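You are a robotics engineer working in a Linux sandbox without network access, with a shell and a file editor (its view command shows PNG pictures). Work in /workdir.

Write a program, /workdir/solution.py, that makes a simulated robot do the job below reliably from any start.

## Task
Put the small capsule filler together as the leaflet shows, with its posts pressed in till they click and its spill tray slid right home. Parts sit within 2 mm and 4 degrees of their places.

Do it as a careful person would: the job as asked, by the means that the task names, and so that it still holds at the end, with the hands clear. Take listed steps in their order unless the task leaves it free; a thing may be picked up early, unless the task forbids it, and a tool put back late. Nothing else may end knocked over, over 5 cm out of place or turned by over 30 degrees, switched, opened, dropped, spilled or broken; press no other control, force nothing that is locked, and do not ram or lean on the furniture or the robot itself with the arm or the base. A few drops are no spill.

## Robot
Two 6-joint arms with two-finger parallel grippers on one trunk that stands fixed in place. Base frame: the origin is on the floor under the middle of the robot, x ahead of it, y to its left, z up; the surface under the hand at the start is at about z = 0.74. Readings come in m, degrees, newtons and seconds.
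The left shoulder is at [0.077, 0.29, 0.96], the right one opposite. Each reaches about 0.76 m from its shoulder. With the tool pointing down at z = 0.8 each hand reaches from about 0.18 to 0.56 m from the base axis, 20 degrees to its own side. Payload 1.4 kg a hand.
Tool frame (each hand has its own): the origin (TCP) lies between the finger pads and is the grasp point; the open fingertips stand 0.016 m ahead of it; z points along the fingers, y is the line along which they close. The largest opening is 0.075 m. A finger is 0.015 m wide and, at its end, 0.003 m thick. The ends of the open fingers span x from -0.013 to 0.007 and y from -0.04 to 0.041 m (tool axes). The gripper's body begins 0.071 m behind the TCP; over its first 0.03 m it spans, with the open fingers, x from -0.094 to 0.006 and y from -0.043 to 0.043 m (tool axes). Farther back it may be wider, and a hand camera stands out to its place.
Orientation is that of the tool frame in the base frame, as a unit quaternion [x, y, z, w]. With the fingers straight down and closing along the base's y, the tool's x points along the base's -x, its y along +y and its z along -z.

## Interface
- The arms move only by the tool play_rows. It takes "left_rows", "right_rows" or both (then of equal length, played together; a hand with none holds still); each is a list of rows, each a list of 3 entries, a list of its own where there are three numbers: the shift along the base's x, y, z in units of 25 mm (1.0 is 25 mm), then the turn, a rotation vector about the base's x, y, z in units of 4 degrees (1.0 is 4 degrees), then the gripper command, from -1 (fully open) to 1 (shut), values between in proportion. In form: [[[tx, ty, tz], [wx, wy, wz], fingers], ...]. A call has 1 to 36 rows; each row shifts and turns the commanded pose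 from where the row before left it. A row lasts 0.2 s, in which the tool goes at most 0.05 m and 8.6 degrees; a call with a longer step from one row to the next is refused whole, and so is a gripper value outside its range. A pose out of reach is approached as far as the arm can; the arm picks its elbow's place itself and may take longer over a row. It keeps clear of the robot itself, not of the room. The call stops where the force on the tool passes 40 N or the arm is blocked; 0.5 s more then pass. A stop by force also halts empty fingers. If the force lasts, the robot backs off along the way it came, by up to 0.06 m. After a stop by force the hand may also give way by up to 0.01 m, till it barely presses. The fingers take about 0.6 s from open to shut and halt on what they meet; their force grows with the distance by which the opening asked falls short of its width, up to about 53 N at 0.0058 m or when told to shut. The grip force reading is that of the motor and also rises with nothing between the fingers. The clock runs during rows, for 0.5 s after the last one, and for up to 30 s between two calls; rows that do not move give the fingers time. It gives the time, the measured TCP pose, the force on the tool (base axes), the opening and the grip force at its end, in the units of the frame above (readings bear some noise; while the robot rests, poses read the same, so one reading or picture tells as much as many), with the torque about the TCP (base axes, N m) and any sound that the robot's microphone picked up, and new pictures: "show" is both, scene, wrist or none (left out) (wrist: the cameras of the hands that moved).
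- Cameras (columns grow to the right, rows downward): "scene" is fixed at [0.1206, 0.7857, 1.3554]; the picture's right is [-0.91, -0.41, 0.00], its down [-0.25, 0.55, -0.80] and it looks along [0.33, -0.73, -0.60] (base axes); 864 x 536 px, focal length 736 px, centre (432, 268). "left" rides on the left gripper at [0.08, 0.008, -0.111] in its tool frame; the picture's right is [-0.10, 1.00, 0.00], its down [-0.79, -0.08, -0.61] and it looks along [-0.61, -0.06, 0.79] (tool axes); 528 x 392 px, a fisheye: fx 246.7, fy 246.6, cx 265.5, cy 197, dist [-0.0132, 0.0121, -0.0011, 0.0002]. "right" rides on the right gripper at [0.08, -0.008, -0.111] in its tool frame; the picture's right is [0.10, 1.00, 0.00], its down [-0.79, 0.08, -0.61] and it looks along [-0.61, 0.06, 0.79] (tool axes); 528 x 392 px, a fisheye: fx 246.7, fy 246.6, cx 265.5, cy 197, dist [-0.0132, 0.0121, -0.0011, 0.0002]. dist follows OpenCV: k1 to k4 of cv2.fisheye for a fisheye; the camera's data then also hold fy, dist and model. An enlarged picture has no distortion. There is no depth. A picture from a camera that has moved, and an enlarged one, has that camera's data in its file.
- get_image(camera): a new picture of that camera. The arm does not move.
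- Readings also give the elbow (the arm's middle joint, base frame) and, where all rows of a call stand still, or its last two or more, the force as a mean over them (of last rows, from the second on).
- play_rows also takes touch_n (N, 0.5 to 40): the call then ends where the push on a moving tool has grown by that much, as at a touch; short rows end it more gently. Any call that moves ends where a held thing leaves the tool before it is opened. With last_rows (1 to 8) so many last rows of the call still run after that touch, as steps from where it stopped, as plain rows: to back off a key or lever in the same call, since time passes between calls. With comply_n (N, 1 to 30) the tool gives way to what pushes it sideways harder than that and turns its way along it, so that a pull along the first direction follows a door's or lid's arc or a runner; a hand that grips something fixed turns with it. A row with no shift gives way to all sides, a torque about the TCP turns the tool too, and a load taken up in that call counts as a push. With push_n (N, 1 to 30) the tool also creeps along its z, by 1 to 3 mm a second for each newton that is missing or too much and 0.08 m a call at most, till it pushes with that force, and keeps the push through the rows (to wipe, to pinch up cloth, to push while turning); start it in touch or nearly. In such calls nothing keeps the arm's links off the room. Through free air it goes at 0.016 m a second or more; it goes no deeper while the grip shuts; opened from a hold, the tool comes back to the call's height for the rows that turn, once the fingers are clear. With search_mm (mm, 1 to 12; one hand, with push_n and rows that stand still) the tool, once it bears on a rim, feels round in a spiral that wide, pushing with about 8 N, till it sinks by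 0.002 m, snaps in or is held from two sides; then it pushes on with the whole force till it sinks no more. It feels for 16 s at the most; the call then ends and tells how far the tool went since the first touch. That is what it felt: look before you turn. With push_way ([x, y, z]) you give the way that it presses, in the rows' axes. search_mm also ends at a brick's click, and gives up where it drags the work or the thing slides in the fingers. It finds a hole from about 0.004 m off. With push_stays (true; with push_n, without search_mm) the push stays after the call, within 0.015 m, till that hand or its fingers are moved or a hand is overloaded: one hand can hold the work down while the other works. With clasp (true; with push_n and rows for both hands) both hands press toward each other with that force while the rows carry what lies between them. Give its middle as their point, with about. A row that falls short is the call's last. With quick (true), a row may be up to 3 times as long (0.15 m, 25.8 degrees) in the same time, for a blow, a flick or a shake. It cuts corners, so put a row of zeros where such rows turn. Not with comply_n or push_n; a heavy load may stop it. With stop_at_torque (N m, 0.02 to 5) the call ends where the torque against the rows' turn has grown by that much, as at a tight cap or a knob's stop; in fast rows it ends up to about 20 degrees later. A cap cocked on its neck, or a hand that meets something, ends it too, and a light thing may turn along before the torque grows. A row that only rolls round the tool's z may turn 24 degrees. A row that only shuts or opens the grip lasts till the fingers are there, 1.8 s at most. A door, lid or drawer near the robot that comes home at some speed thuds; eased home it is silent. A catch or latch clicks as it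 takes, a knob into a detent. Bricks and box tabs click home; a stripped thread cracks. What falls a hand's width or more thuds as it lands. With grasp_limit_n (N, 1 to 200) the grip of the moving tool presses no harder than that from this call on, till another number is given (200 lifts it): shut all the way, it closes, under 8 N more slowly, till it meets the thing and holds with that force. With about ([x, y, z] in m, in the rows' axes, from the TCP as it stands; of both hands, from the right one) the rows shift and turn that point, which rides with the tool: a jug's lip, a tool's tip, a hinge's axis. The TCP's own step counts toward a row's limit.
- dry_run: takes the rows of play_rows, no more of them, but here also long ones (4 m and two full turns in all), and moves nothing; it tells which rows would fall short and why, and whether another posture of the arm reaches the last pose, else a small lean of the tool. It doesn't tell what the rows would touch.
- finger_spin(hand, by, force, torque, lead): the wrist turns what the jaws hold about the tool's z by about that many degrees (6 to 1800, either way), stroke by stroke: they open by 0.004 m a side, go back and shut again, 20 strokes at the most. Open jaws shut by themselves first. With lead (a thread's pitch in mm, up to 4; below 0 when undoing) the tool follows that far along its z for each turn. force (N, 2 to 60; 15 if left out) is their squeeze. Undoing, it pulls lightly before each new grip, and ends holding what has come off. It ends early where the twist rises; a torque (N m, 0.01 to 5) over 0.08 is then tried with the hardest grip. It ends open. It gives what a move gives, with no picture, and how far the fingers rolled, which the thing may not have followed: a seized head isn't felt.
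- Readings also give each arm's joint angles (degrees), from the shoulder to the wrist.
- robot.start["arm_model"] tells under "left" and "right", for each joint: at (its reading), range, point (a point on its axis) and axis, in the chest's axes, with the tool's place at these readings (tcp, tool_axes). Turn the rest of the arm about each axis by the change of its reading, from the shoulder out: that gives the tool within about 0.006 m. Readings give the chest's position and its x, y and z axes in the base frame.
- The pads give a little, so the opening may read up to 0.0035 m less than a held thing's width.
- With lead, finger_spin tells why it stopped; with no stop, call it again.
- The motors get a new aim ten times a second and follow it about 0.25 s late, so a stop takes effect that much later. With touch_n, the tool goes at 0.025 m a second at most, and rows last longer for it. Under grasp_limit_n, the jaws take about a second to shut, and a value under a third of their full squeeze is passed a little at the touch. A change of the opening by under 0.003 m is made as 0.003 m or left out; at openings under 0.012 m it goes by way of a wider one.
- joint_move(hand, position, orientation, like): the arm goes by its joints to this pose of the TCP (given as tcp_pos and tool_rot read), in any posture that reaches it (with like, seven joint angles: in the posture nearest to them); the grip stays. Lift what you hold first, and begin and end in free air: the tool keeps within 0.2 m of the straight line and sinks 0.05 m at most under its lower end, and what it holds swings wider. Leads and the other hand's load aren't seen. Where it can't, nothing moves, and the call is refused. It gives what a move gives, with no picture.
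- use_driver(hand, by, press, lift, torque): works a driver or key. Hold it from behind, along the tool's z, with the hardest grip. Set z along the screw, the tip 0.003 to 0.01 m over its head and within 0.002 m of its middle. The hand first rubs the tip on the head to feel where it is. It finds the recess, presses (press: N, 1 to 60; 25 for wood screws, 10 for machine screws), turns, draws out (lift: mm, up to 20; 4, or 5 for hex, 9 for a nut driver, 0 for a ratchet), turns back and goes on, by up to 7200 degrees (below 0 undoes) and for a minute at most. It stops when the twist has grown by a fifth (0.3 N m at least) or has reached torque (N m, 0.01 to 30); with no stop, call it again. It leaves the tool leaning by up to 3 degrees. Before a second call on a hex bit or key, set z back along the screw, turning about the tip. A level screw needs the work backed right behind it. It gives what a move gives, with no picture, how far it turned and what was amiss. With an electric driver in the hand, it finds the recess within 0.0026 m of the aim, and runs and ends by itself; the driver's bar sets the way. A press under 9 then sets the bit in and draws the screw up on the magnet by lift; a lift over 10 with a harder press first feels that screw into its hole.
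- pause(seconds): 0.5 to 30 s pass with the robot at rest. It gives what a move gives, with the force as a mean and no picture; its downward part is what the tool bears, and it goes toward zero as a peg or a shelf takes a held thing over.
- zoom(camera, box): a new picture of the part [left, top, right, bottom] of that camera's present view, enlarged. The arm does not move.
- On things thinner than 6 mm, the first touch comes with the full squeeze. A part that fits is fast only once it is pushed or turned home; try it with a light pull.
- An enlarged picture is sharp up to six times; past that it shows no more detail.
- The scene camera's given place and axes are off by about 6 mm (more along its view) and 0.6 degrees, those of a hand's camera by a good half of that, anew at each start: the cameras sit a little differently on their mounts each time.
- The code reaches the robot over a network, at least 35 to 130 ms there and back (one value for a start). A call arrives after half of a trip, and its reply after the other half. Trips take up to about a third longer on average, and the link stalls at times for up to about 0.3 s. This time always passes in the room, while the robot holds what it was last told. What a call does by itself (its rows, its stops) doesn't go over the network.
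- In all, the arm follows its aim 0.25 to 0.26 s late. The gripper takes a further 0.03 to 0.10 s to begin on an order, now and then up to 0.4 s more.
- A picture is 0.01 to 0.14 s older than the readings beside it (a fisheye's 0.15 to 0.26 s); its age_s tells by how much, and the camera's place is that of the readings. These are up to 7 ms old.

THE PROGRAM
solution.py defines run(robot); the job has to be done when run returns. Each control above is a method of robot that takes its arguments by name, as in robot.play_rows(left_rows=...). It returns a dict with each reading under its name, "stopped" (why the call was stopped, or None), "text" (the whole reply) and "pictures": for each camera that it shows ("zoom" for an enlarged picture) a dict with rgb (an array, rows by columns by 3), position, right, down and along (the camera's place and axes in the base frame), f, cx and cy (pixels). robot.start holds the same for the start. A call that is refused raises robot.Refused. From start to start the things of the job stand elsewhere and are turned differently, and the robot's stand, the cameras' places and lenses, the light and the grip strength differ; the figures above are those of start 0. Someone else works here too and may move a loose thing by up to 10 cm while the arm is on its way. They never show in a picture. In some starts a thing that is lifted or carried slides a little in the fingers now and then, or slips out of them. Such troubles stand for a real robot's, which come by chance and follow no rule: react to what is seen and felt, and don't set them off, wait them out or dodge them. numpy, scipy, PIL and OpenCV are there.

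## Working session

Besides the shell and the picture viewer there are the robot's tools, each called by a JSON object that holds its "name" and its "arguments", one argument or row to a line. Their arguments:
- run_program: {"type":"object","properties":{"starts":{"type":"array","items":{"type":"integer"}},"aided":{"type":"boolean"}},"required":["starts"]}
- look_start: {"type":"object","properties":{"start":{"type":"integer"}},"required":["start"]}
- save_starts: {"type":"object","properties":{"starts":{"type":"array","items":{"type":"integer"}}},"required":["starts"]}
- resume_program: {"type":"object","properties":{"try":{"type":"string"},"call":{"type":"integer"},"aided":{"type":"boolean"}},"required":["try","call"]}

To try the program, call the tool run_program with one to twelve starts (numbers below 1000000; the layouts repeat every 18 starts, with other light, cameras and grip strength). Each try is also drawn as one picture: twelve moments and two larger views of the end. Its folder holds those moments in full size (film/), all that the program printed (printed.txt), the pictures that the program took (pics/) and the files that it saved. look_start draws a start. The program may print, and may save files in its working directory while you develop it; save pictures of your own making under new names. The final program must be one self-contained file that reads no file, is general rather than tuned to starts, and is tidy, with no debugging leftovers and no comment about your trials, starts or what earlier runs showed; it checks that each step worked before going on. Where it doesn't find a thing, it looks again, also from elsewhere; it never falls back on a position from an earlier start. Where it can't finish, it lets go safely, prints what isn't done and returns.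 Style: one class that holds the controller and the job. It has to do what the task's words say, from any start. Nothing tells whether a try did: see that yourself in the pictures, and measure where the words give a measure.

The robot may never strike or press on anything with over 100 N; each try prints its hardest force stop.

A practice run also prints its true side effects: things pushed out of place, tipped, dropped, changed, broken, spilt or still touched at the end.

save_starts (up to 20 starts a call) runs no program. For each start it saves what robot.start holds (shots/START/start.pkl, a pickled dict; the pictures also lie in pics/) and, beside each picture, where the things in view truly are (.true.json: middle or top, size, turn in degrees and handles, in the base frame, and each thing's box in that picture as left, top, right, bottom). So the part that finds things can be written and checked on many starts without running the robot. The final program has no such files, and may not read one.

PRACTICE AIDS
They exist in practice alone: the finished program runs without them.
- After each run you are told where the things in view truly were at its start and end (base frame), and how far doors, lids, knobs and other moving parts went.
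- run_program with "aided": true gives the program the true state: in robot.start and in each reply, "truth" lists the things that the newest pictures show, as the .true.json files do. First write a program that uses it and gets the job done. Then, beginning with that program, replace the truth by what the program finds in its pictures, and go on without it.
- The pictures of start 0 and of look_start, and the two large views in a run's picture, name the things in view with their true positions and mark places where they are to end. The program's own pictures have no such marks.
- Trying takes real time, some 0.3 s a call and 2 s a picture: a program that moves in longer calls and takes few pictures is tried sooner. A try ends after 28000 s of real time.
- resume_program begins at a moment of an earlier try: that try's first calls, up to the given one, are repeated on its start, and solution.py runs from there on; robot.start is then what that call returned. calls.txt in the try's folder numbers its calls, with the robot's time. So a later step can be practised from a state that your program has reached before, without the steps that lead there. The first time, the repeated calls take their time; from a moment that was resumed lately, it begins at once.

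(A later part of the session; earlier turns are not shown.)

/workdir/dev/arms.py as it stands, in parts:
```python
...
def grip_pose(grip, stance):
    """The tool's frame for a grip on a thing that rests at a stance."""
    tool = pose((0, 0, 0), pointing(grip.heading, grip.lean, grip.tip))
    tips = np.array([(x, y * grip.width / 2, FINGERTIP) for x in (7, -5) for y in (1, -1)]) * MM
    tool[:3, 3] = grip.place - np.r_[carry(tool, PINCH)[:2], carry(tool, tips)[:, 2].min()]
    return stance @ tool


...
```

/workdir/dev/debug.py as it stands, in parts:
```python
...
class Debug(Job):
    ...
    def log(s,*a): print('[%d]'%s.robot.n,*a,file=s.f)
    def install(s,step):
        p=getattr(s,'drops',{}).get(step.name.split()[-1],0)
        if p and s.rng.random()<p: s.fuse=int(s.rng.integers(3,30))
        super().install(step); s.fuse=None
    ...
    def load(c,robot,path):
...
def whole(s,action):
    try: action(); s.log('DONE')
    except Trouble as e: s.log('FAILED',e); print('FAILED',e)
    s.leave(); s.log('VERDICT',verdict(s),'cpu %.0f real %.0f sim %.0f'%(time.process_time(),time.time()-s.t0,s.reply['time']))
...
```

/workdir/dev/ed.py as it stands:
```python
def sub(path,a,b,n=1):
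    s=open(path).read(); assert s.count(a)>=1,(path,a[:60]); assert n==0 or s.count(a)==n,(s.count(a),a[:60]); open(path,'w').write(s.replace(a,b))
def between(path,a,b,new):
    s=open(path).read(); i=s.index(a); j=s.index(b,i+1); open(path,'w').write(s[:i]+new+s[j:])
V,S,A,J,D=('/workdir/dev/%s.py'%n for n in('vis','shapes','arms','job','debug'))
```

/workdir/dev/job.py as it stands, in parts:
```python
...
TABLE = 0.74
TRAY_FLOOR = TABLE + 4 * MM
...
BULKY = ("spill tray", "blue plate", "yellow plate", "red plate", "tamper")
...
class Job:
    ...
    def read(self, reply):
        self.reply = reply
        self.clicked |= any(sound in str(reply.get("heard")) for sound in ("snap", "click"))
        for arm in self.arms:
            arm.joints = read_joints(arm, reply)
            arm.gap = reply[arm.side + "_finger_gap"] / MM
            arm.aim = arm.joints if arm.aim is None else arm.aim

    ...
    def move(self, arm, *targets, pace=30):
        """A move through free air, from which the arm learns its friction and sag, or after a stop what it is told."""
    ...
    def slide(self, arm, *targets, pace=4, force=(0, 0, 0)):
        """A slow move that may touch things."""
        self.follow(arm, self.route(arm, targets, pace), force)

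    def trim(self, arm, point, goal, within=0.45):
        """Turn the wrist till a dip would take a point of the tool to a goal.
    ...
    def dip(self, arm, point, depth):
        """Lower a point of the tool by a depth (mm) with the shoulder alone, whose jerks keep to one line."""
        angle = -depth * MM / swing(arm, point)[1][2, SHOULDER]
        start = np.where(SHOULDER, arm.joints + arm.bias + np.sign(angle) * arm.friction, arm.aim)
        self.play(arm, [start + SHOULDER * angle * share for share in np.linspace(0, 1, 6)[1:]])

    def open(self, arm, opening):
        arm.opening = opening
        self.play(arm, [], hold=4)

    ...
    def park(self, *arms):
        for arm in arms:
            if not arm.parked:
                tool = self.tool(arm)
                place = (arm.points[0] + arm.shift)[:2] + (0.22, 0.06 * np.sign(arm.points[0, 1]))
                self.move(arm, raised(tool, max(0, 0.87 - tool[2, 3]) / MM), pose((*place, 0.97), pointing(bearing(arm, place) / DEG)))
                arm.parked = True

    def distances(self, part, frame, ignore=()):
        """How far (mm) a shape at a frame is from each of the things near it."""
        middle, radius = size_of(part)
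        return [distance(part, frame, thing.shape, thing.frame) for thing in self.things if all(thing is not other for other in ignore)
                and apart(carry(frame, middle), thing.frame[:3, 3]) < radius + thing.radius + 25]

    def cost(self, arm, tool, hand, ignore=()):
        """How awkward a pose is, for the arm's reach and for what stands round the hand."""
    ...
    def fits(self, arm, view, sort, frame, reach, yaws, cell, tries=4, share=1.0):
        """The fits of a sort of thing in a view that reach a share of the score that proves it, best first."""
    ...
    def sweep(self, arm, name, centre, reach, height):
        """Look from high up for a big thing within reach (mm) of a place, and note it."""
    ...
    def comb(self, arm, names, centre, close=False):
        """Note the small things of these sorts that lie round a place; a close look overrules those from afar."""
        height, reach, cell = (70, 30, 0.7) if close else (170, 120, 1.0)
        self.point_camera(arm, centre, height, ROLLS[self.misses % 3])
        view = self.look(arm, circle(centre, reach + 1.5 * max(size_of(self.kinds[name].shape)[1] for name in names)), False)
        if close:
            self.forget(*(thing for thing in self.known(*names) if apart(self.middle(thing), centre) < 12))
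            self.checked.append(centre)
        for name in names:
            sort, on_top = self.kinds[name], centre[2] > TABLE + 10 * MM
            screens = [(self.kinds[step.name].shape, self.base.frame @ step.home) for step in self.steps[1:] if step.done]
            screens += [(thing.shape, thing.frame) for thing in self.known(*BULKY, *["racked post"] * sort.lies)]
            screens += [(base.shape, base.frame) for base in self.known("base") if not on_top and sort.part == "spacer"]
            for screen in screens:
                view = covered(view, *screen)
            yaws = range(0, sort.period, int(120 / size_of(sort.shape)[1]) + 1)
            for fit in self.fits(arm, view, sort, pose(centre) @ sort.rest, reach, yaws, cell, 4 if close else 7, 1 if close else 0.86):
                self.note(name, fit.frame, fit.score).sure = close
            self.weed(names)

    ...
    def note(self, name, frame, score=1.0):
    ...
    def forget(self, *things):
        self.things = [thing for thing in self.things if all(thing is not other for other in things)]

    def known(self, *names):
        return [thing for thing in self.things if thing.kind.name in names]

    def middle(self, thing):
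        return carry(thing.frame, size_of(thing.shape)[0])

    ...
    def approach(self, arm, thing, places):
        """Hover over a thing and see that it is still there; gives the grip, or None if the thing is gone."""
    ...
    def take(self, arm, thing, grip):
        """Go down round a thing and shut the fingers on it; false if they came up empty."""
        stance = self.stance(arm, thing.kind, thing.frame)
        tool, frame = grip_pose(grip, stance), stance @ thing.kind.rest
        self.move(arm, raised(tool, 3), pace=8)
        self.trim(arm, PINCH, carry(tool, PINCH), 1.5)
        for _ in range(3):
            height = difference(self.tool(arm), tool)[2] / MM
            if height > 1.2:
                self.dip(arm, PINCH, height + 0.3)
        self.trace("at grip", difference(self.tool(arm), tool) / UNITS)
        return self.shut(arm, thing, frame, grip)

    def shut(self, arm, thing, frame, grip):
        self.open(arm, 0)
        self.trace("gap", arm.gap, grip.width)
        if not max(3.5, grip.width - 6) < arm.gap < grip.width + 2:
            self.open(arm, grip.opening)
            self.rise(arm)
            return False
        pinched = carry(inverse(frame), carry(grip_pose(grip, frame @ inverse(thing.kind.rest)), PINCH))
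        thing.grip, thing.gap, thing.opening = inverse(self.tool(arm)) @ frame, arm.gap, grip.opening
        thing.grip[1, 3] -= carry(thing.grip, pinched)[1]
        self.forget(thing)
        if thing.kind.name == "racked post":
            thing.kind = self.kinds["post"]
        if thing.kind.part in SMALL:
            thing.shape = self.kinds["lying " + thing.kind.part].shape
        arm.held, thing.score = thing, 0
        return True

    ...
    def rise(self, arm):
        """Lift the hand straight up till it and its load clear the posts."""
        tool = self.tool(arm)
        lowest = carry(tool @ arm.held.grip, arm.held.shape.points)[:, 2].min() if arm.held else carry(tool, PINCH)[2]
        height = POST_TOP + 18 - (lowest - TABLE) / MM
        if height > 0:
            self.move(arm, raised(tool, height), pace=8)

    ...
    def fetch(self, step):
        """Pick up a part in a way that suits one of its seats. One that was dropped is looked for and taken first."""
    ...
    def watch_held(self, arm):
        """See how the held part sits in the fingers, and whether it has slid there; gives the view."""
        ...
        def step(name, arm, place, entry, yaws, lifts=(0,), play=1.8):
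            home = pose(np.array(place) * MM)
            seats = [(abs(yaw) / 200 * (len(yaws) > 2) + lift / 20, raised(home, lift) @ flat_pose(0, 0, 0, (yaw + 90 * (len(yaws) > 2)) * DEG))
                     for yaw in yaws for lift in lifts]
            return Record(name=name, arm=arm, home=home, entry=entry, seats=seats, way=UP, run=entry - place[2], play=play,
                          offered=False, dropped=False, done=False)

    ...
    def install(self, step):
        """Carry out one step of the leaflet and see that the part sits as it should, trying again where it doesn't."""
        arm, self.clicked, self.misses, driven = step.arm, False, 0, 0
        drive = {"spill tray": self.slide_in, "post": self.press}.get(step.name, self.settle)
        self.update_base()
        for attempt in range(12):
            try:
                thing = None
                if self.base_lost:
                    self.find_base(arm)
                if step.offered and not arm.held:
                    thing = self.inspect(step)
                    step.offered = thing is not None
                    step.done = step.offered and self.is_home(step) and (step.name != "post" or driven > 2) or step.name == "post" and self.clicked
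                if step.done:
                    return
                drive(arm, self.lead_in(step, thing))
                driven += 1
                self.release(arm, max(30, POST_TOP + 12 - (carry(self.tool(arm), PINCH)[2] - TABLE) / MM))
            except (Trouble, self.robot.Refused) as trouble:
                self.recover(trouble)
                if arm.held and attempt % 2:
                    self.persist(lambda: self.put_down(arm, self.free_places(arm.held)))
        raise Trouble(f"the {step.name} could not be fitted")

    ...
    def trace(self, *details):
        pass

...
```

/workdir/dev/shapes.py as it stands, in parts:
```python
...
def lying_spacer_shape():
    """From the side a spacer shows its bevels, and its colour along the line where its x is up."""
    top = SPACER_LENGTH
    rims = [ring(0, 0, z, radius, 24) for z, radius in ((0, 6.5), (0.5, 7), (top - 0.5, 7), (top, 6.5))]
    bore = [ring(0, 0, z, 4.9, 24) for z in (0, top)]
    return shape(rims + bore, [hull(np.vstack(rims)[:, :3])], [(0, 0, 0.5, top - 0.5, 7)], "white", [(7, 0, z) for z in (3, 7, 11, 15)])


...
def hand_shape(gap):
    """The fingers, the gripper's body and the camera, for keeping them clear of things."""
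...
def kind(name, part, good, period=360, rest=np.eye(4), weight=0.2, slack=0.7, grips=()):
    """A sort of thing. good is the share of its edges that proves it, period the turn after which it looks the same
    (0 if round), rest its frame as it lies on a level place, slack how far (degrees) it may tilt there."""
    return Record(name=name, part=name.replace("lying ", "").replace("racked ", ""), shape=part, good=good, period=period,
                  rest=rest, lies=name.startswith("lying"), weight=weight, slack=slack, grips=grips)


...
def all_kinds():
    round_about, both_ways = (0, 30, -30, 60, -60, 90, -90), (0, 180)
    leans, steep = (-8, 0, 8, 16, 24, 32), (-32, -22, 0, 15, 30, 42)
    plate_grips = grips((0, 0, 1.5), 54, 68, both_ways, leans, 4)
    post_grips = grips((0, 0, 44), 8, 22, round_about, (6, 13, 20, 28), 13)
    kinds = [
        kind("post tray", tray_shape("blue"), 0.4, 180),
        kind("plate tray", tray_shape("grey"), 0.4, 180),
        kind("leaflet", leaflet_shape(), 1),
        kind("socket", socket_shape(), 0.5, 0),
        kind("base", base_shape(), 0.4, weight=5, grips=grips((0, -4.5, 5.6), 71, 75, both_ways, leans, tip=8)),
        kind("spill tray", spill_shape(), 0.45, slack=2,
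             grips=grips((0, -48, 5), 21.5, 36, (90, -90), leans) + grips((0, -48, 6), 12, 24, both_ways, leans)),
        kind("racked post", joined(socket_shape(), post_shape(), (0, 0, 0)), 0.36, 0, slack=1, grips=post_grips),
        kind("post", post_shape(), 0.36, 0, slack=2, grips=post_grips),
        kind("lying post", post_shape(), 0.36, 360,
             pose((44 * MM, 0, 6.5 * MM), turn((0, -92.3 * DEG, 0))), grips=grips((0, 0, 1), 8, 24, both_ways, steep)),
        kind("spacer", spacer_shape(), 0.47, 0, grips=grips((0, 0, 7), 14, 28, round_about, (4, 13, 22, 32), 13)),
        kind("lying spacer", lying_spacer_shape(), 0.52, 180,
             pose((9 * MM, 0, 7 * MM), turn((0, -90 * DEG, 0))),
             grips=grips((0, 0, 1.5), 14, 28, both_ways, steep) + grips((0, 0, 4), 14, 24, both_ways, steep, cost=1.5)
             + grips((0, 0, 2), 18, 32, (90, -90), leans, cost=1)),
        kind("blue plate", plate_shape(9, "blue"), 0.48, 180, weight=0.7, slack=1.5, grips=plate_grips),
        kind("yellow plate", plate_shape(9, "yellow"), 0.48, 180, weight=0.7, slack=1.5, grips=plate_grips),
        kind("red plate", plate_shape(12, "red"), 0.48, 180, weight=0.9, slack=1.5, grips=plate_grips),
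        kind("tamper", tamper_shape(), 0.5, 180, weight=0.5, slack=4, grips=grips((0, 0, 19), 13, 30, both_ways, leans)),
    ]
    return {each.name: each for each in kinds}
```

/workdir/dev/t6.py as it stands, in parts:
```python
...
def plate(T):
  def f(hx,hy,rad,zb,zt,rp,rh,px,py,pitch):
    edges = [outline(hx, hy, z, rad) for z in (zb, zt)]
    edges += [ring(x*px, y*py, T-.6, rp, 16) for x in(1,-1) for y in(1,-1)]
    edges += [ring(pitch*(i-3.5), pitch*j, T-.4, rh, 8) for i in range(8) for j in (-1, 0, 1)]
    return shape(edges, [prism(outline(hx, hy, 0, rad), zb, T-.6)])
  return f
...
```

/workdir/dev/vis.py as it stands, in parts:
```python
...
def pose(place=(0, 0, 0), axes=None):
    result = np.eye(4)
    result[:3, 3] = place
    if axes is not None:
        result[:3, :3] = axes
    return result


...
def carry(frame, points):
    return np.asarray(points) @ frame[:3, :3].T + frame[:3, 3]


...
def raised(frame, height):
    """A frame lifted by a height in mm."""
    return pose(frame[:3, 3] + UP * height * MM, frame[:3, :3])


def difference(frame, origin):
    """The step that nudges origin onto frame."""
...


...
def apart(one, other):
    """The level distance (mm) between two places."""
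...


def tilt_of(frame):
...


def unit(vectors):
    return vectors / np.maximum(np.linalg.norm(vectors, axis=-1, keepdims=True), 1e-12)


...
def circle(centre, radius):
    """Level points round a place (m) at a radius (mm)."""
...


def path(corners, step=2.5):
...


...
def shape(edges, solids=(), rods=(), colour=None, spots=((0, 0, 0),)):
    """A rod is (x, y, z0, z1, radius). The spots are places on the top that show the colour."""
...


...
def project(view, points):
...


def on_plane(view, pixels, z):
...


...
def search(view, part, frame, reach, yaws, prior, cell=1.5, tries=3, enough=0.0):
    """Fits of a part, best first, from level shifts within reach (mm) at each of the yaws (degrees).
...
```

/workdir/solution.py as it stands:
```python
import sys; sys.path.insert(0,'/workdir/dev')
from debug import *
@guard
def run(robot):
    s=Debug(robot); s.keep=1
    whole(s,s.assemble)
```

```bash
cd /workdir; grep -n -A36 "saved step9" runs/039_start42/log.txt | cut -c1-150; grep -h "lies \[" runs/03[79]_start*/log.txt | wc -l; for d in runs/03[79]_start*; do grep -B1 "lies \[" $d/log.txt | grep -A1 "set spacer" | grep lies | sed 's/.*\[ *//; s/\]//' | awk '{print $3}'; done | sort -n | tr '\n' ' '
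```

```text
441:[416] saved step9
442-[416] cpu 77 real 400 sim 696
443-[417] #185 assembly 0.60 (346.6 -78.9 740.1 yaw -143.2 tilt 0.4) 532 f339 x-36..623 y-535..487
444-[418] #186 set spill tray 0.68 (346.9 -78.2 756.2 yaw -142.7 tilt 0.1) 393 f477 x-7..576 y-83..482
445-[418] lies [-0.59 -0.69  0.06  0.27  0.09  0.56]
446-[418] grip blue plate 3.73 0 8
447-[421] #187 blue plate 0.76 0.76 0.49 (373.2 -386.4 743.6 yaw 85.9 tilt 0.9) 431 f451 x78..449 y5..529
448-[423] #188 blue plate 0.72 0.72 0.72 (372.9 -386.9 743.7 yaw 85.9 tilt 1.0) 431 f476 x86..443 y4..530
449-[424] trim 0 [-1.93  0.95]
450-[425] trim 1 [-0.34  1.01]
451-[426] at grip [ 0.57  0.38  0.79  0.11 -0.09  0.04]
452-[427] gap 53.0 54
453-[429] #189 held blue plate 0.64 (373.7 -386.1 767.7 yaw 86.0 tilt 0.8) 380 f433 x64..464 y3..531
454-[429] in hand [-0.57  0.05  0.26 -0.07 -0.19 -0.02] 53.0
455-[429] bring 0.33
456-[431] #190 held blue plate 0.66 (357.4 -42.7 833.1 yaw 37.0 tilt 0.4) 382 f434 x64..462 y4..530
457-[431] in hand [-0.03 -0.06  0.11  0.02  0.23 -0.2 ] 53.0
458-[432] #191 assembly 0.51 (345.9 -77.3 741.5 yaw -142.1 tilt 0.8) 871 f456 x19..496 y-216..529
459-[434] #192 held blue plate 0.65 (343.7 -77.0 816.6 yaw 37.9 tilt 0.8) 380 f436 x63..464 y5..530
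460-[434] in hand [-0.01  0.02 -0.04  0.17  0.02 -0.03] 53.0
461-[435] #193 assembly 0.42 (346.7 -79.0 741.5 yaw -142.9 tilt 0.2) 311 f466 x102..427 y2..528
462-[435] trim 0 [-2.12  3.46]
463-[436] trim 1 [ 0.53 -1.  ]
464-[437] trim 2 [-1.24 -0.4 ]
465-[438] trim 3 [ 0.1  -0.65]
466-[439] trim 4 [ 0.14 -0.11]
467-[439] lined up 36.0 [-0.59  0.11 36.55  1.01  1.    0.91]
468-[440] dipped 36.0 [ 0.67  0.2  33.27  0.97  0.47  0.88]
469-[441] lowered 28.0 [-0.48  0.12 29.15  0.32  0.24 -0.  ]
470-[442] #194 held blue plate 0.67 (347.2 -79.0 807.6 yaw 37.1 tilt 0.3) 381 f436 x62..464 y4..530
471-[442] in hand [ 0.01  0.01  0.   -0.01  0.01  0.  ] 53.0
472-[443] #195 assembly 0.51 (346.9 -78.9 741.9 yaw -143.1 tilt 0.6) 250 f448 x98..429 y5..530
473-[444] lowered 1 [-0.31  0.32  2.28  0.42  0.17  0.03]
474-[447] #196 assembly 0.58 (346.1 -78.4 741.6 yaw -142.7 tilt 0.6) 303 f411 x82..445 y0..530
475-[448] #197 set blue plate 0.84 (346.5 -78.8 778.7 yaw -142.7 tilt 0.6) 359 f480 x93..433 y3..530
476-[448] lies [-0.19  0.1   0.08 -0.03 -0.39 -0.06]
477-[448] saved step10
213
-1.42 -1.26 -0.87 -0.86 -0.81 -0.74 -0.74 -0.63 -0.62 -0.61 -0.47 -0.46 -0.39 -0.37 -0.36 -0.34 -0.3 -0.28 -0.28 -0.16 -0.15 -0.12 -0.11 -0.1 -0. 0.02 0.06 0.08 0.08 0.09 0.1 0.11 0.11 0.15 0.18 0.22 0.31 0.33 0.34 0.37 0.38 0.39 0.39 0.42 0.44 0.47 0.47 0.5 0.53 0.53 0.55 0.56 0.63 0.66 0.71 0.87 0.91 0.99 1.11 1.59 1.86 2.08 5.14 
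```

```bash
cd /workdir; cat > dev/moved.py <<'E'
import re,glob,sys
for lg in sorted(sum([glob.glob('/workdir/runs/%s_start*/log.txt'%r) for r in sys.argv[1:]],[])):
    L=open(lg).read().splitlines(); out=[]
    for i,l in enumerate(L):
        m=re.match(r'\[(\d+)\] grip (\D+) [\d.]+ ',l)
        if m:
            nxt=[x for x in L[i+1:i+3]]
            if not any('] trim' in x or '] hook' in x or 'at grip' in x for x in L[i+1:i+4]) and not re.search(r'\] grip',L[i+2]):
                out.append('%s@%s'%(m[2],m[1]))
    print(lg.split('/')[3],out)
E
python3 dev/moved.py 029 030 031 032 033 037 039 | awk '{printf "%s; ", $0} END{print ""}'
```

```text
029_start10 ['lying spacer@496', 'lying spacer@560']; 029_start11 []; 029_start16 []; 029_start17 ['base@76']; 029_start3 []; 029_start9 []; 030_start10 ['spill tray@93', 'racked post@281', 'lying post@285', 'racked post@303', 'racked post@325', 'lying post@329', 'racked post@359', 'racked post@406', 'racked post@418', 'racked post@426', 'racked post@495']; 030_start4 []; 031_start0 []; 031_start12 []; 031_start5 []; 031_start6 []; 031_start7 []; 031_start8 []; 032_start12 ['racked post@339', 'racked post@400', 'racked post@412', 'racked post@526', 'racked post@532', 'racked post@600', 'racked post@662', 'racked post@674', 'racked post@684', 'lying post@732', 'lying post@852', 'lying post@885', 'lying post@898', 'lying post@906', 'lying post@910', 'lying post@930', 'lying post@935', 'lying post@939', 'lying post@943', 'lying post@947', 'lying post@951', 'lying post@955', 'lying post@960', 'lying post@964', 'lying post@968', 'lying post@972', 'lying post@976', 'lying post@980', 'lying post@984', 'lying post@1009', 'lying post@1025', 'lying post@1047', 'lying post@1056', 'lying post@1060', 'lying post@1064', 'racked post@1112',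 'racked post@1174', 'racked post@1178', 'racked post@1238', 'lying post@1321', 'lying post@1322', 'lying post@1323', 'lying post@1324']; 032_start13 ['tamper@604']; 033_start12 []; 037_start19 []; 037_start20 ['yellow plate@384']; 037_start21 []; 037_start22 []; 037_start25 []; 037_start27 []; 037_start28 ['tamper@452']; 037_start30 ['spacer@239']; 037_start31 []; 037_start35 []; 037_start45 ['spacer@291']; 037_start46 ['tamper@452']; 039_start42 ['spacer@288']; 039_start47 []; 039_start53 []; 
```

```bash
cd /workdir; for d in runs/03[1379]_start*; do awk '/\] grip /{k=$3" "$4} /at grip/{s=$0; sub(/.*\[ */,"",s); split(s,a," "); print k, a[3]}' $d/log.txt; done | awk '{k=$1; if($2=="plate"||$1=="lying"||$1=="racked"||$1=="spill")k=$2; v=$NF; n[k]++; if(v>m[k])m[k]=v} END{for(k in n) print k,n[k],m[k]}'; sed -n 652,692p dev/job.py; grep -n "def kind" -A8 dev/shapes.py; grep -n "tilt_of" dev/*.py | grep -v "^dev/t[0-9]\|old"
```

```text
spacer 63 6.92
tamper 15 0.88
plate 46 1.14
post 80 1.18
tray 15 1.19
    def route_for(self, step, thing, seats):
        """The arm that is to take a thing and the places it may go to: its seats, or where it would lie better for taking again."""
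        arm = step.arm
        if thing.kind.name == "lying spacer":
            ends = (thing.frame, thing.frame @ pose((0, 0, SPACER_LENGTH * MM), turn((np.pi, 0, 0))))
            thing.frame = min(ends, key=lambda frame: self.plan(arm, thing, seats, frame)[0])
        price = self.plan(arm, thing, seats)[0]
        if price > AWKWARD and thing.kind.name != "racked post":
            stops = [(cost + self.plan(arm, thing, seats, frame)[0], frame) for cost, frame in self.free_places(thing)]
            prices = [self.plan(each, thing, stops)[0] for each in self.arms]
            self.trace("relay", price, prices)
            if min(prices) < price:
                return self.arms[np.argmin(prices)], stops
        return arm, seats

    def fetch(self, step):
        """Pick up a part in a way that suits one of its seats. One that was dropped is looked for and taken first."""
        seats = [(price, self.base.frame @ seat) for price, seat in step.seats]
        for _ in range(12):
            count = sum(each.name == step.name and not each.done for each in self.steps) if step.dropped else 1
            things, step.dropped = self.seek(step.arm, step.name, self.last_seen[step.name], count=count), False
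            thing = min(things, key=lambda thing: thing.tries + apart(self.middle(thing), self.base.frame[:3, 3]) / 2000 - thing.sure / 2)
            thing.tries += 1
            if thing.sure or step.name not in SMALL:
                self.last_seen[step.name] = np.r_[self.middle(thing)[:2], TRAY_FLOOR]
            if thing.sure or not thing.kind.lies:
                arm, places = self.route_for(step, thing, seats)
                grip = self.approach(arm, thing, places)
                if grip and self.take(arm, thing, grip):
                    if step.name == "tamper":
                        self.pry(arm)
                    self.move(arm, raised(self.tool(arm), 24), pace=6)
                    if places is seats:
                        return
                    self.watch_held(arm)
                    self.put_down(arm, places)
                    continue
            self.check(step.arm, thing) if step.name in SMALL else self.forget(thing)
        raise Trouble(f"the {step.name} could not be taken")

    def pry(self, arm):
120:def kind(name, part, good, period=360, rest=np.eye(4), weight=0.2, slack=0.7, grips=()):
121-    """A sort of thing. good is the share of its edges that proves it, period the turn after which it looks the same
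122-    (0 if round), rest its frame as it lies on a level place, slack how far (degrees) it may tilt there."""
123-    return Record(name=name, part=name.replace("lying ", "").replace("racked ", ""), shape=part, good=good, period=period,
124-                  rest=rest, lies=name.startswith("lying"), weight=weight, slack=slack, grips=grips)
125-
126-
127-def grips(place, width, opening, headings, leans, easiest=8, tip=0, cost=0):
128-    """Ways to take a thing, with the fingertips down to a place (mm, on the level that it rests on)."""
dev/good_038.py:80:def tilt_of(frame):
dev/vis.py:75:def tilt_of(frame):
```

```bash
cd /workdir; grep -B8 -A8 -E "at grip \[ *[-0-9.]+ +[-0-9.]+ +[3-9]\." runs/03[1379]_start*/log.txt | cut -c6-150 | head -40
python3 - <<'E'
import sys; sys.path.insert(0,'dev')
from ed import *
between(V,'def tilt_of(','def unit(','')
sub(S,'lying_spacer_shape(), 0.52, 180','lying_spacer_shape(), 0.46, 180')
sub(J,'''            for fit in self.fits(arm, view, sort, pose(centre) @ sort.rest, reach, yaws, cell, 4 if close else 7, 1 if close else 0.86):
                self.note(name, fit.frame, fit.score).sure = close
''','''            for place in places:
                for fit in self.fits(arm, view, sort, pose(place) @ sort.rest, reach, yaws, cell, 4 if close else 7, 1 if close else 0.86):
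                    self.note(name, fit.frame, fit.score).sure = close
''')
sub(J,'''        if close:
            self.forget(*(thing for thing in self.known(*names) if apart(self.middle(thing), centre) < 12))
            self.checked.append(centre)
        for name in names:
            sort, on_top = self.kinds[name], centre[2] > TABLE + 10 * MM
''','''        places, on_top = [centre], centre[2] > TABLE + 10 * MM
        if close:
            self.forget(*(thing for thing in self.known(*names) if apart(self.middle(thing), centre) < 12))
            self.checked.append(centre)
            places = [on_plane(view, project(view, centre), TRAY_FLOOR)] + places * int(on_top)
        for name in names:
            sort = self.kinds[name]
''')
# hemmed-in plates
sub(J,'''                grip = self.approach(arm, thing, places)
                if grip and self.take(arm, thing, grip):
                    if step.name == "tamper":''','''                grip = self.approach(arm, thing, places)
                if grip and attempt < 6 and "plate" in step.name and self.draw_aside(arm, thing, grip):
                    continue
                if grip and self.take(arm, thing, grip):
                    if step.name == "tamper":''')
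sub(J,'''        for _ in range(12):
            count = sum(''','''        for attempt in range(12):
            count = sum(''')
sub(J,'''    def pry(self, arm):''','''    def draw_aside(self, arm, plate, grip):
        """If a plate lies too near other things for a grip, drag it off them with the fingertips; true if that was done."""
        hand, tool = hand_shape(grip.opening), grip_pose(grip, plate.frame)

        def crowding(shift):
            near = self.distances(hand, shift @ tool, [plate]) + self.distances(plate.shape, shift @ plate.frame, [plate])
            return np.exp(-np.array(near) / 5).sum()

        if min(self.distances(hand, tool, [plate, *self.known("post tray", "plate tray")]) + [99]) > 3:
            return False
        shift = min((pose(place) for radius in (10, 16) for place in circle(np.zeros(3), radius)), key=crowding)
        top = raised(tool, np.ptp(plate.shape.points[:, 2]) / MM - 2)
        self.open(arm, 20)
        self.slide(arm, top, pace=3)
        self.slide(arm, shift @ top, pace=2, force=-4 * UP)
        self.rise(arm)
        plate.frame = shift @ plate.frame
        return True

    def pry(self, arm):''')
sub(J,'''        self.trace("at grip", difference(self.tool(arm), tool) / UNITS)
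        return self.shut(arm, thing, frame, grip)
''','''        self.trace("at grip", difference(self.tool(arm), tool) / UNITS)
        if "plate" in thing.kind.name and not thing.guided and difference(self.tool(arm), tool)[2] > 4 * MM:
            self.rise(arm)
            self.look_round(arm, thing)
            return False
        return self.shut(arm, thing, frame, grip)

    def look_round(self, arm, thing):
        """A finger has met something beside a thing: see where its neighbours are now."""
        for other in self.known(*BULKY):
            if other is not thing:
                self.forget(other)
                self.sweep(arm, other.kind.name, np.r_[other.frame[:2, 3], TRAY_FLOOR], 130, 200)
''')
E
grep -n "def approach" -A20 dev/job.py | sed -n 8,12p
```

```text
037_start35/log.txt-[244] #110 lying spacer 0.73 0.73 0.73 (546.8 171.9 746.3 yaw -28.2 tilt 89.8) 107 f1597 x2..529 y65..472
037_start35/log.txt-[246] #111 lying spacer 0.73 0.73 0.73 (546.3 170.7 744.9 yaw -28.0 tilt 89.7) 107 f1969 x38..491 y85..453
037_start35/log.txt-[247] trim 0 [-5.67  0.44]
037_start35/log.txt-[248] trim 1 [ 2.1  -0.19]
037_start35/log.txt-[249] trim 2 [2.05 0.22]
037_start35/log.txt-[250] trim 3 [ 2.15 -0.77]
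037_start35/log.txt-[251] trim 4 [ 2.17 -0.5 ]
037_start35/log.txt-[252] trim 5 [ 2.03 -0.26]
037_start35/log.txt:[255] at grip [ 4.27 -1.13  6.91 -0.4  -1.29  0.19]
037_start35/log.txt-[256] gap 11.5 14
037_start35/log.txt-[258] #112 held lying spacer 0.67 (543.5 172.7 766.4 yaw -44.7 tilt 89.4) 85 f1726 x2..526 y78..459
037_start35/log.txt-[258] in hand [ 1.04  0.14  0.1   0.5  -0.07  0.87] 11.5
037_start35/log.txt-[258] bring 1.87
037_start35/log.txt-[260] #113 held lying spacer 0.62 (356.5 16.2 832.2 yaw -134.6 tilt 1.4) 84 f1705 x15..520 y3..527
037_start35/log.txt-[260] in hand [ 0.21 -0.1  -0.31  0.18 -0.07  0.25] 11.5
037_start35/log.txt-[261] #114 assembly 0.52 (410.2 45.6 741.4 yaw -134.8 tilt 0.8) 1187 f529 x91..436 y3..530
037_start35/log.txt-[263] slid? 0.57 0.57 [ 0.08 -0.04 -0.07  0.06  0.07  0.09]

039_start53/log.txt-[251] cpu 48 real 250 sim 443
039_start53/log.txt-[253] #110 spacer 0.32 0.25 0.24 0.22 (535.1 177.9 753.6 yaw 0.3 tilt 3.7) 83 f922 x2..529 y14..522
039_start53/log.txt-[253] #111 lying spacer 0.75 0.75 0.37 0.18 (534.3 180.1 748.1 yaw -27.5 tilt 89.9) 109 f922 x2..529 y14..522
039_start53/log.txt-[253] grip lying spacer 8.47 0 42
039_start53/log.txt-[255] #112 lying spacer 0.69 0.69 0.68 (547.3 172.6 746.3 yaw -28.0 tilt 89.9) 107 f1519 x0..529 y66..471
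039_start53/log.txt-[257] #113 lying spacer 0.67 0.67 0.67 (546.0 170.4 745.0 yaw -28.3 tilt 89.8) 107 f1969 x32..504 y77..455
039_start53/log.txt-[258] trim 0 [-1.53 -0.5 ]
039_start53/log.txt-[259] trim 1 [-0.16 -0.44]
039_start53/log.txt:[262] at grip [ 3.59 -0.63  6.92 -0.15 -0.87 -0.07]
039_start53/log.txt-[263] gap 11.8 14
039_start53/log.txt-[265] #114 held lying spacer 0.62 (553.0 171.8 773.4 yaw -162.5 tilt 89.5) 77 f1708 x5..532 y76..457
039_start53/log.txt-[265] in hand [ 0.88  0.48 -0.22  0.18  0.36  0.48] 11.8
039_start53/log.txt-[265] bring 1.96
039_start53/log.txt-[267] #115 held lying spacer 0.69 (372.3 -0.0 835.9 yaw -155.6 tilt 0.4) 77 f1649 x10..527 y2..531
039_start53/log.txt-[267] in hand [ 0.29 -0.09 -0.27  0.2   0.78  0.3 ] 11.8
039_start53/log.txt-[268] #116 assembly 0.57 (415.8 43.3 740.1 yaw -125.6 tilt 0.5) 1306 f528 x45..487 y4..529
039_start53/log.txt-[270] #117 held lying spacer 0.72 (368.3 4.8 816.5 yaw -155.9 tilt 1.2) 77 f1649 x9..528 y1..530
492-            self.trace("grip", thing.kind.name, price, grip.heading, grip.lean)
493-            tool = grip_pose(grip, self.stance(arm, thing.kind, thing.frame))
494-            hover = (carry(thing.frame, thing.shape.points)[:, 2].max() - carry(tool, PINCH)[2]) / MM + 8
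495-            arm.opening = grip.opening
496-            self.travel(arm, raised(tool, hover + 17))
```

```bash
cd /workdir; cat > dev/crowd.py <<'E'
import sys; sys.path.insert(0,'/workdir/dev')
from debug import *
def shove(s,name,toward,mm,along=0):
    arm=s.right; p=s.known(name)[0]; old=p.frame.copy(); o=s.known(toward)[0]
    grip=s.approach(arm,p,[(0,p.frame)])
    way=p.frame[:3,1]*np.sign(p.frame[:3,1]@(o.frame-p.frame)[:3,3])
    top=raised(grip_pose(grip,p.frame),np.ptp(p.shape.points[:,2])/MM-2)
    s.open(arm,20); s.slide(arm,top,pace=3); s.slide(arm,pose((way*mm+p.frame[:3,0]*along)*MM)@top,pace=2,force=-4*UP); s.rise(arm)
    p.frame=old; s.park(arm)
    s.log('SHOVED',[(t['name'],t['centre'],t['yaw']) for t in s.robot.get_image(camera='right').get('truth') if 'plate' in t['name']])
@guard
def run(robot):
    s=Debug.load(robot,'039_start42/step9'); s.keep=0
    CASE
    def act():
        s.install(s.steps[9])
    whole(s,act)
E
sed 's/CASE/shove(s,"blue plate","yellow plate",32,10)/' dev/crowd.py > solution.py
```

```text
(no output)
```

{"name": "resume_program", "arguments": {
  "try": "039_start42",
  "call": 416,
  "aided": true
}}

```text
start 42: the program ran to its end; ended at 775 s after 40 calls; force stops 0; side effects: none; picture: runs/040_start42/film.png
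truly, at the start (base frame, m): filler base middle [0.438, -0.152, 0.751], turned -65.0 degrees; spill tray middle [0.275, 0.143, 0.753], turned -128.0 degrees; spacer middle [0.479, 0.27, 0.753], turned 177.0 degrees; spacer middle [0.36, 0.187, 0.753], turned 163.0 degrees; spacer middle [0.446, 0.03, 0.749], turned 179.0 degrees; spacer middle [0.51, 0.27, 0.749], turned 144.0 degrees; narrow body plate middle [0.375, -0.379, 0.748], turned -94.0 degrees; narrow middle plate middle [0.457, -0.384, 0.748], turned -94.0 degrees; narrow capping plate middle [0.293, -0.373, 0.75], turned -94.0 degrees; narrow tamper middle [0.329, -0.503, 0.761], turned -27.0 degrees; guide post middle [0.445, 0.259, 0.777], turned -90.0 degrees; guide post middle [0.445, 0.203, 0.777], turned -90.0 degrees; guide post middle [0.445, 0.147, 0.777], turned -90.0 degrees; guide post middle [0.445, 0.091, 0.777], turned -90.0 degrees; plate tray middle [0.372, -0.415, 0.744], turned -94.0 degrees; post tray middle [0.36, 0.175, 0.747], turned -90.0 degrees
truly, at the end (base frame, m): filler base middle [0.348, -0.078, 0.751], turned -143.0 degrees; spill tray middle [0.34, -0.067, 0.765], turned -142.0 degrees; spacer middle [0.387, -0.027, 0.768], turned 130.0 degrees; spacer middle [0.289, -0.103, 0.768], turned 141.0 degrees; spacer middle [0.308, -0.128, 0.768], turned 152.0 degrees; narrow body plate middle [0.348, -0.077, 0.782], turned -142.0 degrees; narrow middle plate middle [0.457, -0.384, 0.748], turned -94.0 degrees; narrow capping plate middle [0.293, -0.373, 0.75], turned -94.0 degrees; narrow tamper middle [0.329, -0.503, 0.761], turned -27.0 degrees; guide post middle [0.407, -0.053, 0.78], turned -132.0 degrees; guide post middle [0.308, -0.128, 0.78], turned -127.0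 degrees; guide post middle [0.388, -0.027, 0.78], turned -121.0 degrees; guide post middle [0.289, -0.103, 0.78], turned -112.0 degrees; plate tray middle [0.372, -0.415, 0.744], turned -94.0 degrees; post tray middle [0.36, 0.175, 0.747], turned -90.0 degrees; green t-shirt middle [0.455, 0.701, 0.781], its own corners (two of the hem, then the upper outer ends) [[0.319, 0.745, 0.742], [0.455, 0.72, 0.741], [0.369, 0.624, 0.743], [0.385, 0.78, 0.741]], the middle of its top edge [0.594, 0.692, 0.749], 13% lying open
```

```bash
cd /workdir; cut -c1-260 runs/040_start42/log.txt | head -20
```

```text
[416] grip blue plate 6.2 0 8
[419] #1 blue plate 0.77 0.77 0.51 (373.0 -386.4 743.6 yaw 85.9 tilt 1.0) 431 f450 x78..451 y3..529
[421] #2 blue plate 0.72 0.72 0.72 (373.2 -386.8 743.5 yaw 85.9 tilt 1.0) 431 f478 x85..443 y5..529
[427] SHOVED [('narrow body plate', [0.375, -0.379, 0.748], -94.0), ('narrow middle plate', [0.457, -0.384, 0.748], -94.0), ('narrow capping plate', [0.293, -0.373, 0.75], -94.0), ('plate tray', [0.372, -0.415, 0.744], -94.0)]
[427] grip blue plate 3.73 0 8
[429] #3 blue plate 0.78 0.78 0.50 (373.2 -386.6 743.5 yaw 85.9 tilt 0.9) 431 f455 x78..450 y4..530
[431] #4 blue plate 0.73 0.73 0.73 (373.1 -386.6 743.6 yaw 86.0 tilt 1.0) 431 f486 x84..442 y5..530
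[432] trim 0 [-3.59 -0.14]
[433] trim 1 [0.06 0.15]
[433] at grip [ 0.58  0.05  0.79 -0.07 -0.33  0.09]
[434] gap 53.0 54
[436] #5 held blue plate 0.66 (372.0 -384.6 767.7 yaw 86.1 tilt 1.2) 376 f434 x65..463 y4..530
[436] in hand [-1.66  0.05  0.18 -0.45 -0.19 -0.15] 53.0
[436] bring 0.33
[438] #6 held blue plate 0.66 (357.3 -43.7 833.2 yaw 36.8 tilt 0.7) 378 f442 x64..463 y5..530
[438] in hand [-0.01 -0.07 -0.05  0.3   0.17 -0.11] 53.0
[439] #7 assembly 0.50 (346.2 -77.4 741.5 yaw -142.1 tilt 0.9) 872 f452 x25..491 y-191..528
[441] #8 held blue plate 0.66 (346.0 -77.6 818.9 yaw 37.8 tilt 1.4) 379 f446 x61..466 y2..531
[441] in hand [-0.01  0.01  0.    0.09  0.02 -0.01] 53.0
[442] #9 assembly 0.47 (346.8 -79.0 742.5 yaw -142.9 tilt 0.9) 335 f470 x101..425 y4..530
```

```bash
cd /workdir; cat > solution.py <<'E'
import sys; sys.path.insert(0,'/workdir/dev')
from debug import *
@guard
def run(robot):
    s=Debug.load(robot,'039_start42/step9'); s.keep=0
    arm=s.right; p=s.known("blue plate")[0]
    def tr(): return [(t['centre'],t['yaw']) for t in s.robot.get_image(camera='right').get('truth') if 'body' in t['name']]
    for F,op in ((4,20),(10,20),(10,0),(10,42)):
        grip=s.approach(arm,p,[(0,p.frame)])
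        way=p.frame[:3,1]*(1 if op else -1)
        top=raised(grip_pose(grip,p.frame),np.ptp(p.shape.points[:,2])/MM-2)
        s.open(arm,op); s.log('hover',difference(s.tool(arm),top)/UNITS,s.reply['right_wrist_force'])
        s.slide(arm,top,pace=3,force=-F*UP); s.log('down',difference(s.tool(arm),top)/UNITS,s.reply['right_wrist_force'])
        s.slide(arm,pose(way*12*MM)@top,pace=2,force=-F*UP); s.log('drawn',difference(s.tool(arm),top)/UNITS,s.reply['right_wrist_force'],way)
        s.rise(arm); s.log('TRUE',F,op,tr())
E
```

```text
(no output)
```

{"name": "resume_program", "arguments": {
  "try": "039_start42",
  "call": 416,
  "aided": true
}}

```text
start 42: the program ran to its end; ended at 759 s after 37 calls; force stops 0; side effects: none; picture: runs/041_start42/film.png
truly, at the start (base frame, m): filler base middle [0.438, -0.152, 0.751], turned -65.0 degrees; spill tray middle [0.275, 0.143, 0.753], turned -128.0 degrees; spacer middle [0.479, 0.27, 0.753], turned 177.0 degrees; spacer middle [0.36, 0.187, 0.753], turned 163.0 degrees; spacer middle [0.446, 0.03, 0.749], turned 179.0 degrees; spacer middle [0.51, 0.27, 0.749], turned 144.0 degrees; narrow body plate middle [0.375, -0.379, 0.748], turned -94.0 degrees; narrow middle plate middle [0.457, -0.384, 0.748], turned -94.0 degrees; narrow capping plate middle [0.293, -0.373, 0.75], turned -94.0 degrees; narrow tamper middle [0.329, -0.503, 0.761], turned -27.0 degrees; guide post middle [0.445, 0.259, 0.777], turned -90.0 degrees; guide post middle [0.445, 0.203, 0.777], turned -90.0 degrees; guide post middle [0.445, 0.147, 0.777], turned -90.0 degrees; guide post middle [0.445, 0.091, 0.777], turned -90.0 degrees; plate tray middle [0.372, -0.415, 0.744], turned -94.0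 degrees; post tray middle [0.36, 0.175, 0.747], turned -90.0 degrees
truly, at the end (base frame, m): filler base middle [0.348, -0.078, 0.751], turned -143.0 degrees; spill tray middle [0.34, -0.067, 0.765], turned -142.0 degrees; spacer middle [0.387, -0.027, 0.768], turned 130.0 degrees; spacer middle [0.407, -0.052, 0.768], turned 114.0 degrees; spacer middle [0.289, -0.103, 0.768], turned 141.0 degrees; spacer middle [0.308, -0.128, 0.768], turned 152.0 degrees; narrow body plate middle [0.375, -0.379, 0.748], turned -94.0 degrees; narrow middle plate middle [0.457, -0.384, 0.748], turned -94.0 degrees; narrow capping plate middle [0.293, -0.373, 0.75], turned -94.0 degrees; narrow tamper middle [0.329, -0.503, 0.761], turned -27.0 degrees; guide post middle [0.407, -0.053, 0.78], turned -132.0 degrees; guide post middle [0.308, -0.128, 0.78], turned -127.0 degrees; guide post middle [0.388, -0.027, 0.78], turned -121.0 degrees; guide post middle [0.289, -0.103, 0.78], turned -112.0 degrees; plate tray middle [0.372, -0.415, 0.744], turned -94.0 degrees; post tray middle [0.36, 0.175, 0.747], turned -90.0 degrees
```

```bash
cd /workdir; grep -v "#" runs/041_start42/log.txt | cut -c1-200
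```

```text
[416] grip blue plate 6.2 0 8
[422] hover [-1.77 -0.6   6.02  0.11  0.11  0.22] [-0.8, 0.1, 1.5]
[423] down [-3.09  1.73  1.7   0.48  0.5  -0.08] [-0.9, -0.4, 6.9]
[424] drawn [-4.87  0.42  2.59 -0.02 -1.53  0.01] [3.8, -0.4, 3.1] [-1.    0.07  0.01]
[426] TRUE 4 20 [([0.375, -0.379, 0.748], -94.0)]
[426] grip blue plate 4.69 0 8
[431] hover [-1.35 -0.59  6.09  0.06  0.27 -0.08] [-0.2, 0.0, 1.5]
[432] down [-4.52  0.7   1.45  0.59  0.8  -0.19] [-0.8, 0.4, 13.5]
[433] drawn [-5.81  0.29  1.97  0.2  -1.39  0.04] [2.6, 0.3, 8.3] [-1.    0.07  0.  ]
[435] TRUE 10 20 [([0.375, -0.379, 0.748], -94.0)]
[435] grip blue plate 4.76 0 8
[440] hover [-0.76 -0.25  4.7   0.02 -0.06 -0.05] [0.7, -0.8, 0.8]
[441] down [-2.49  0.22  0.76  0.34  0.54 -0.15] [-3.3, -0.3, 11.4]
[442] drawn [-1.19  0.53  0.52  0.58  3.06 -0.23] [-5.1, 0.3, 12.0] [ 1.   -0.07 -0.  ]
[444] TRUE 10 0 [([0.375, -0.379, 0.748], -94.0)]
[444] grip blue plate 4.58 0 8
[449] hover [-1.39  0.16  5.25 -0.07  0.04  0.16] [0.2, 0.2, 1.1]
[450] down [-3.32  0.96  1.47  0.45  0.64 -0.15] [-2.7, 2.1, 13.7]
[451] drawn [-4.62  1.04  2.12  0.4  -1.38  0.36] [3.9, 1.8, 9.9] [-1.    0.07  0.  ]
[453] TRUE 10 42 [([0.375, -0.379, 0.748], -94.0)]
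```

```bash
cd /workdir; python3 - <<'E'
import sys; sys.path.insert(0,'dev')
from ed import *
sub(J,'''                if grip and attempt < 6 and "plate" in step.name and self.draw_aside(arm, thing, grip):
                    continue
''','')
sub(J,'''        for attempt in range(12):
            count = sum(''','''        for _ in range(12):
            count = sum(''')
between(J,'    def draw_aside(','    def pry(','')
between(J,'''        if "plate" in thing.kind.name and not thing.guided''','    def shut(','''        if "plate" in thing.kind.name and not thing.guided and difference(self.tool(arm), tool)[2] > 4 * MM:
            self.edge_in(arm, thing, tool, hand_shape(grip.opening))
        return self.shut(arm, thing, frame, grip)

    def edge_in(self, arm, plate, tool, hand):
        """A finger has landed on something that lies close beside a plate: feel for the gap between the two."""
        goals = [tool @ pose((0, shift * MM, 0)) for shift in (5, -5, 6.2, -6.2, 3.8, -3.8, 5.6, -5.6)]
        prices = [round(self.cost(arm, goal, hand, [plate]) / 4) for goal in goals]
        for k in np.argsort(prices, kind="stable"):
            entry = raised(goals[k], difference(self.tool(arm), tool)[2] / MM)
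            self.move(arm, raised(self.tool(arm), 9), raised(entry, 4.5), pace=5)
            self.trim(arm, PINCH, carry(entry, PINCH))
            self.dip(arm, PINCH, difference(self.tool(arm), entry)[2] / MM + 4)
            self.slide(arm, raised(goals[k], -1), pace=2)
            self.trace("edged", k, difference(self.tool(arm), tool) / UNITS)
            if difference(self.tool(arm), tool)[2] < 4 * MM:
                return

''')
E
cat > dev/crowd.py <<'E'
import sys; sys.path.insert(0,'/workdir/dev')
from debug import *
def truth(s): return {t['name'].split()[1]:t for t in s.robot.get_image(camera='right').get('truth') if 'narrow' in t['name']}
def shove(s,name,toward,gap):
    arm=s.right; p=s.known(name)[0]; old=p.frame.copy(); o=s.known(toward)[0]
    key={'blue plate':'body','yellow plate':'middle','red plate':'capping'}
    grip=s.approach(arm,p,[(0,p.frame)])
    way=p.frame[:3,1]*np.sign(p.frame[:3,1]@(o.frame-p.frame)[:3,3])*MM
    t=pose(-38*way)@grip_pose(grip,p.frame)
    s.open(arm,0); s.move(arm,raised(t,16)); s.move(arm,raised(t,2),pace=5)
    go=20
    for _ in range(8):
        s.slide(arm,pose(go*way)@raised(t,2),pace=3)
        T=truth(s); a,b=T[key[name]],T[key[toward]]; g=(np.array(b['centre'])-a['centre'])@way/MM/MM-54
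        s.log('gap now',round(g,1),a['yaw'],b['yaw'])
        if g<gap+1: break
        go+=min(12,g-gap)
    s.slide(arm,pose((go-8)*way)@raised(t,2),pace=3); s.rise(arm)
    p.frame=old; s.park(arm)
@guard
def run(robot):
    s=Debug.load(robot,'039_start42/step9'); s.keep=0
    CASE
    whole(s,lambda: s.fetch(s.steps[9]) or s.watch_held(s.right) and s.install(s.steps[9]))
E
sed 's/CASE/shove(s,"blue plate","yellow plate",5)/' dev/crowd.py > solution.py
```

```text
(no output)
```

{"name": "resume_program", "arguments": {
  "try": "039_start42",
  "call": 416,
  "aided": true
}}

```text
start 42: the program ran to its end; ended at 1344 s after 301 calls; force stops 0; side effects: none; picture: runs/042_start42/film.png
truly, at the start (base frame, m): filler base middle [0.438, -0.152, 0.751], turned -65.0 degrees; spill tray middle [0.275, 0.143, 0.753], turned -128.0 degrees; spacer middle [0.479, 0.27, 0.753], turned 177.0 degrees; spacer middle [0.36, 0.187, 0.753], turned 163.0 degrees; spacer middle [0.446, 0.03, 0.749], turned 179.0 degrees; spacer middle [0.51, 0.27, 0.749], turned 144.0 degrees; narrow body plate middle [0.375, -0.379, 0.748], turned -94.0 degrees; narrow middle plate middle [0.457, -0.384, 0.748], turned -94.0 degrees; narrow capping plate middle [0.293, -0.373, 0.75], turned -94.0 degrees; narrow tamper middle [0.329, -0.503, 0.761], turned -27.0 degrees; guide post middle [0.445, 0.259, 0.777], turned -90.0 degrees; guide post middle [0.445, 0.203, 0.777], turned -90.0 degrees; guide post middle [0.445, 0.147, 0.777], turned -90.0 degrees; guide post middle [0.445, 0.091, 0.777], turned -90.0 degrees; plate tray middle [0.372, -0.415, 0.744], turned -94.0 degrees; post tray middle [0.36, 0.175, 0.747], turned -90.0 degrees
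truly, at the end (base frame, m): filler base middle [0.348, -0.078, 0.751], turned -143.0 degrees; spill tray middle [0.34, -0.067, 0.765], turned -142.0 degrees; spacer middle [0.387, -0.027, 0.768], turned 130.0 degrees; spacer middle [0.289, -0.103, 0.768], turned 141.0 degrees; spacer middle [0.308, -0.128, 0.768], turned 152.0 degrees; narrow body plate middle [0.348, -0.078, 0.782], turned -143.0 degrees; narrow middle plate middle [0.484, -0.388, 0.748], turned -94.0 degrees; narrow capping plate middle [0.294, -0.373, 0.75], turned -94.0 degrees; narrow tamper middle [0.33, -0.503, 0.761], turned -27.0 degrees; guide post middle [0.407, -0.053, 0.78], turned -132.0 degrees; guide post middle [0.308, -0.128, 0.78], turned -127.0 degrees; guide post middle [0.388, -0.027, 0.78], turned -121.0 degrees; guide post middle [0.289, -0.103, 0.78], turned -112.0 degrees; plate tray middle [0.373, -0.415, 0.744], turned -94.0 degrees; post tray middle [0.36, 0.175, 0.747], turned -90.0 degrees; green t-shirt middle [0.455, 0.701, 0.781], its own corners (two of the hem, then the upper outer ends) [[0.319, 0.745, 0.742], [0.455, 0.72, 0.741], [0.369, 0.624, 0.743], [0.385, 0.78, 0.741]], the middle of its top edge [0.594, 0.692, 0.749], 13% lying open
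```

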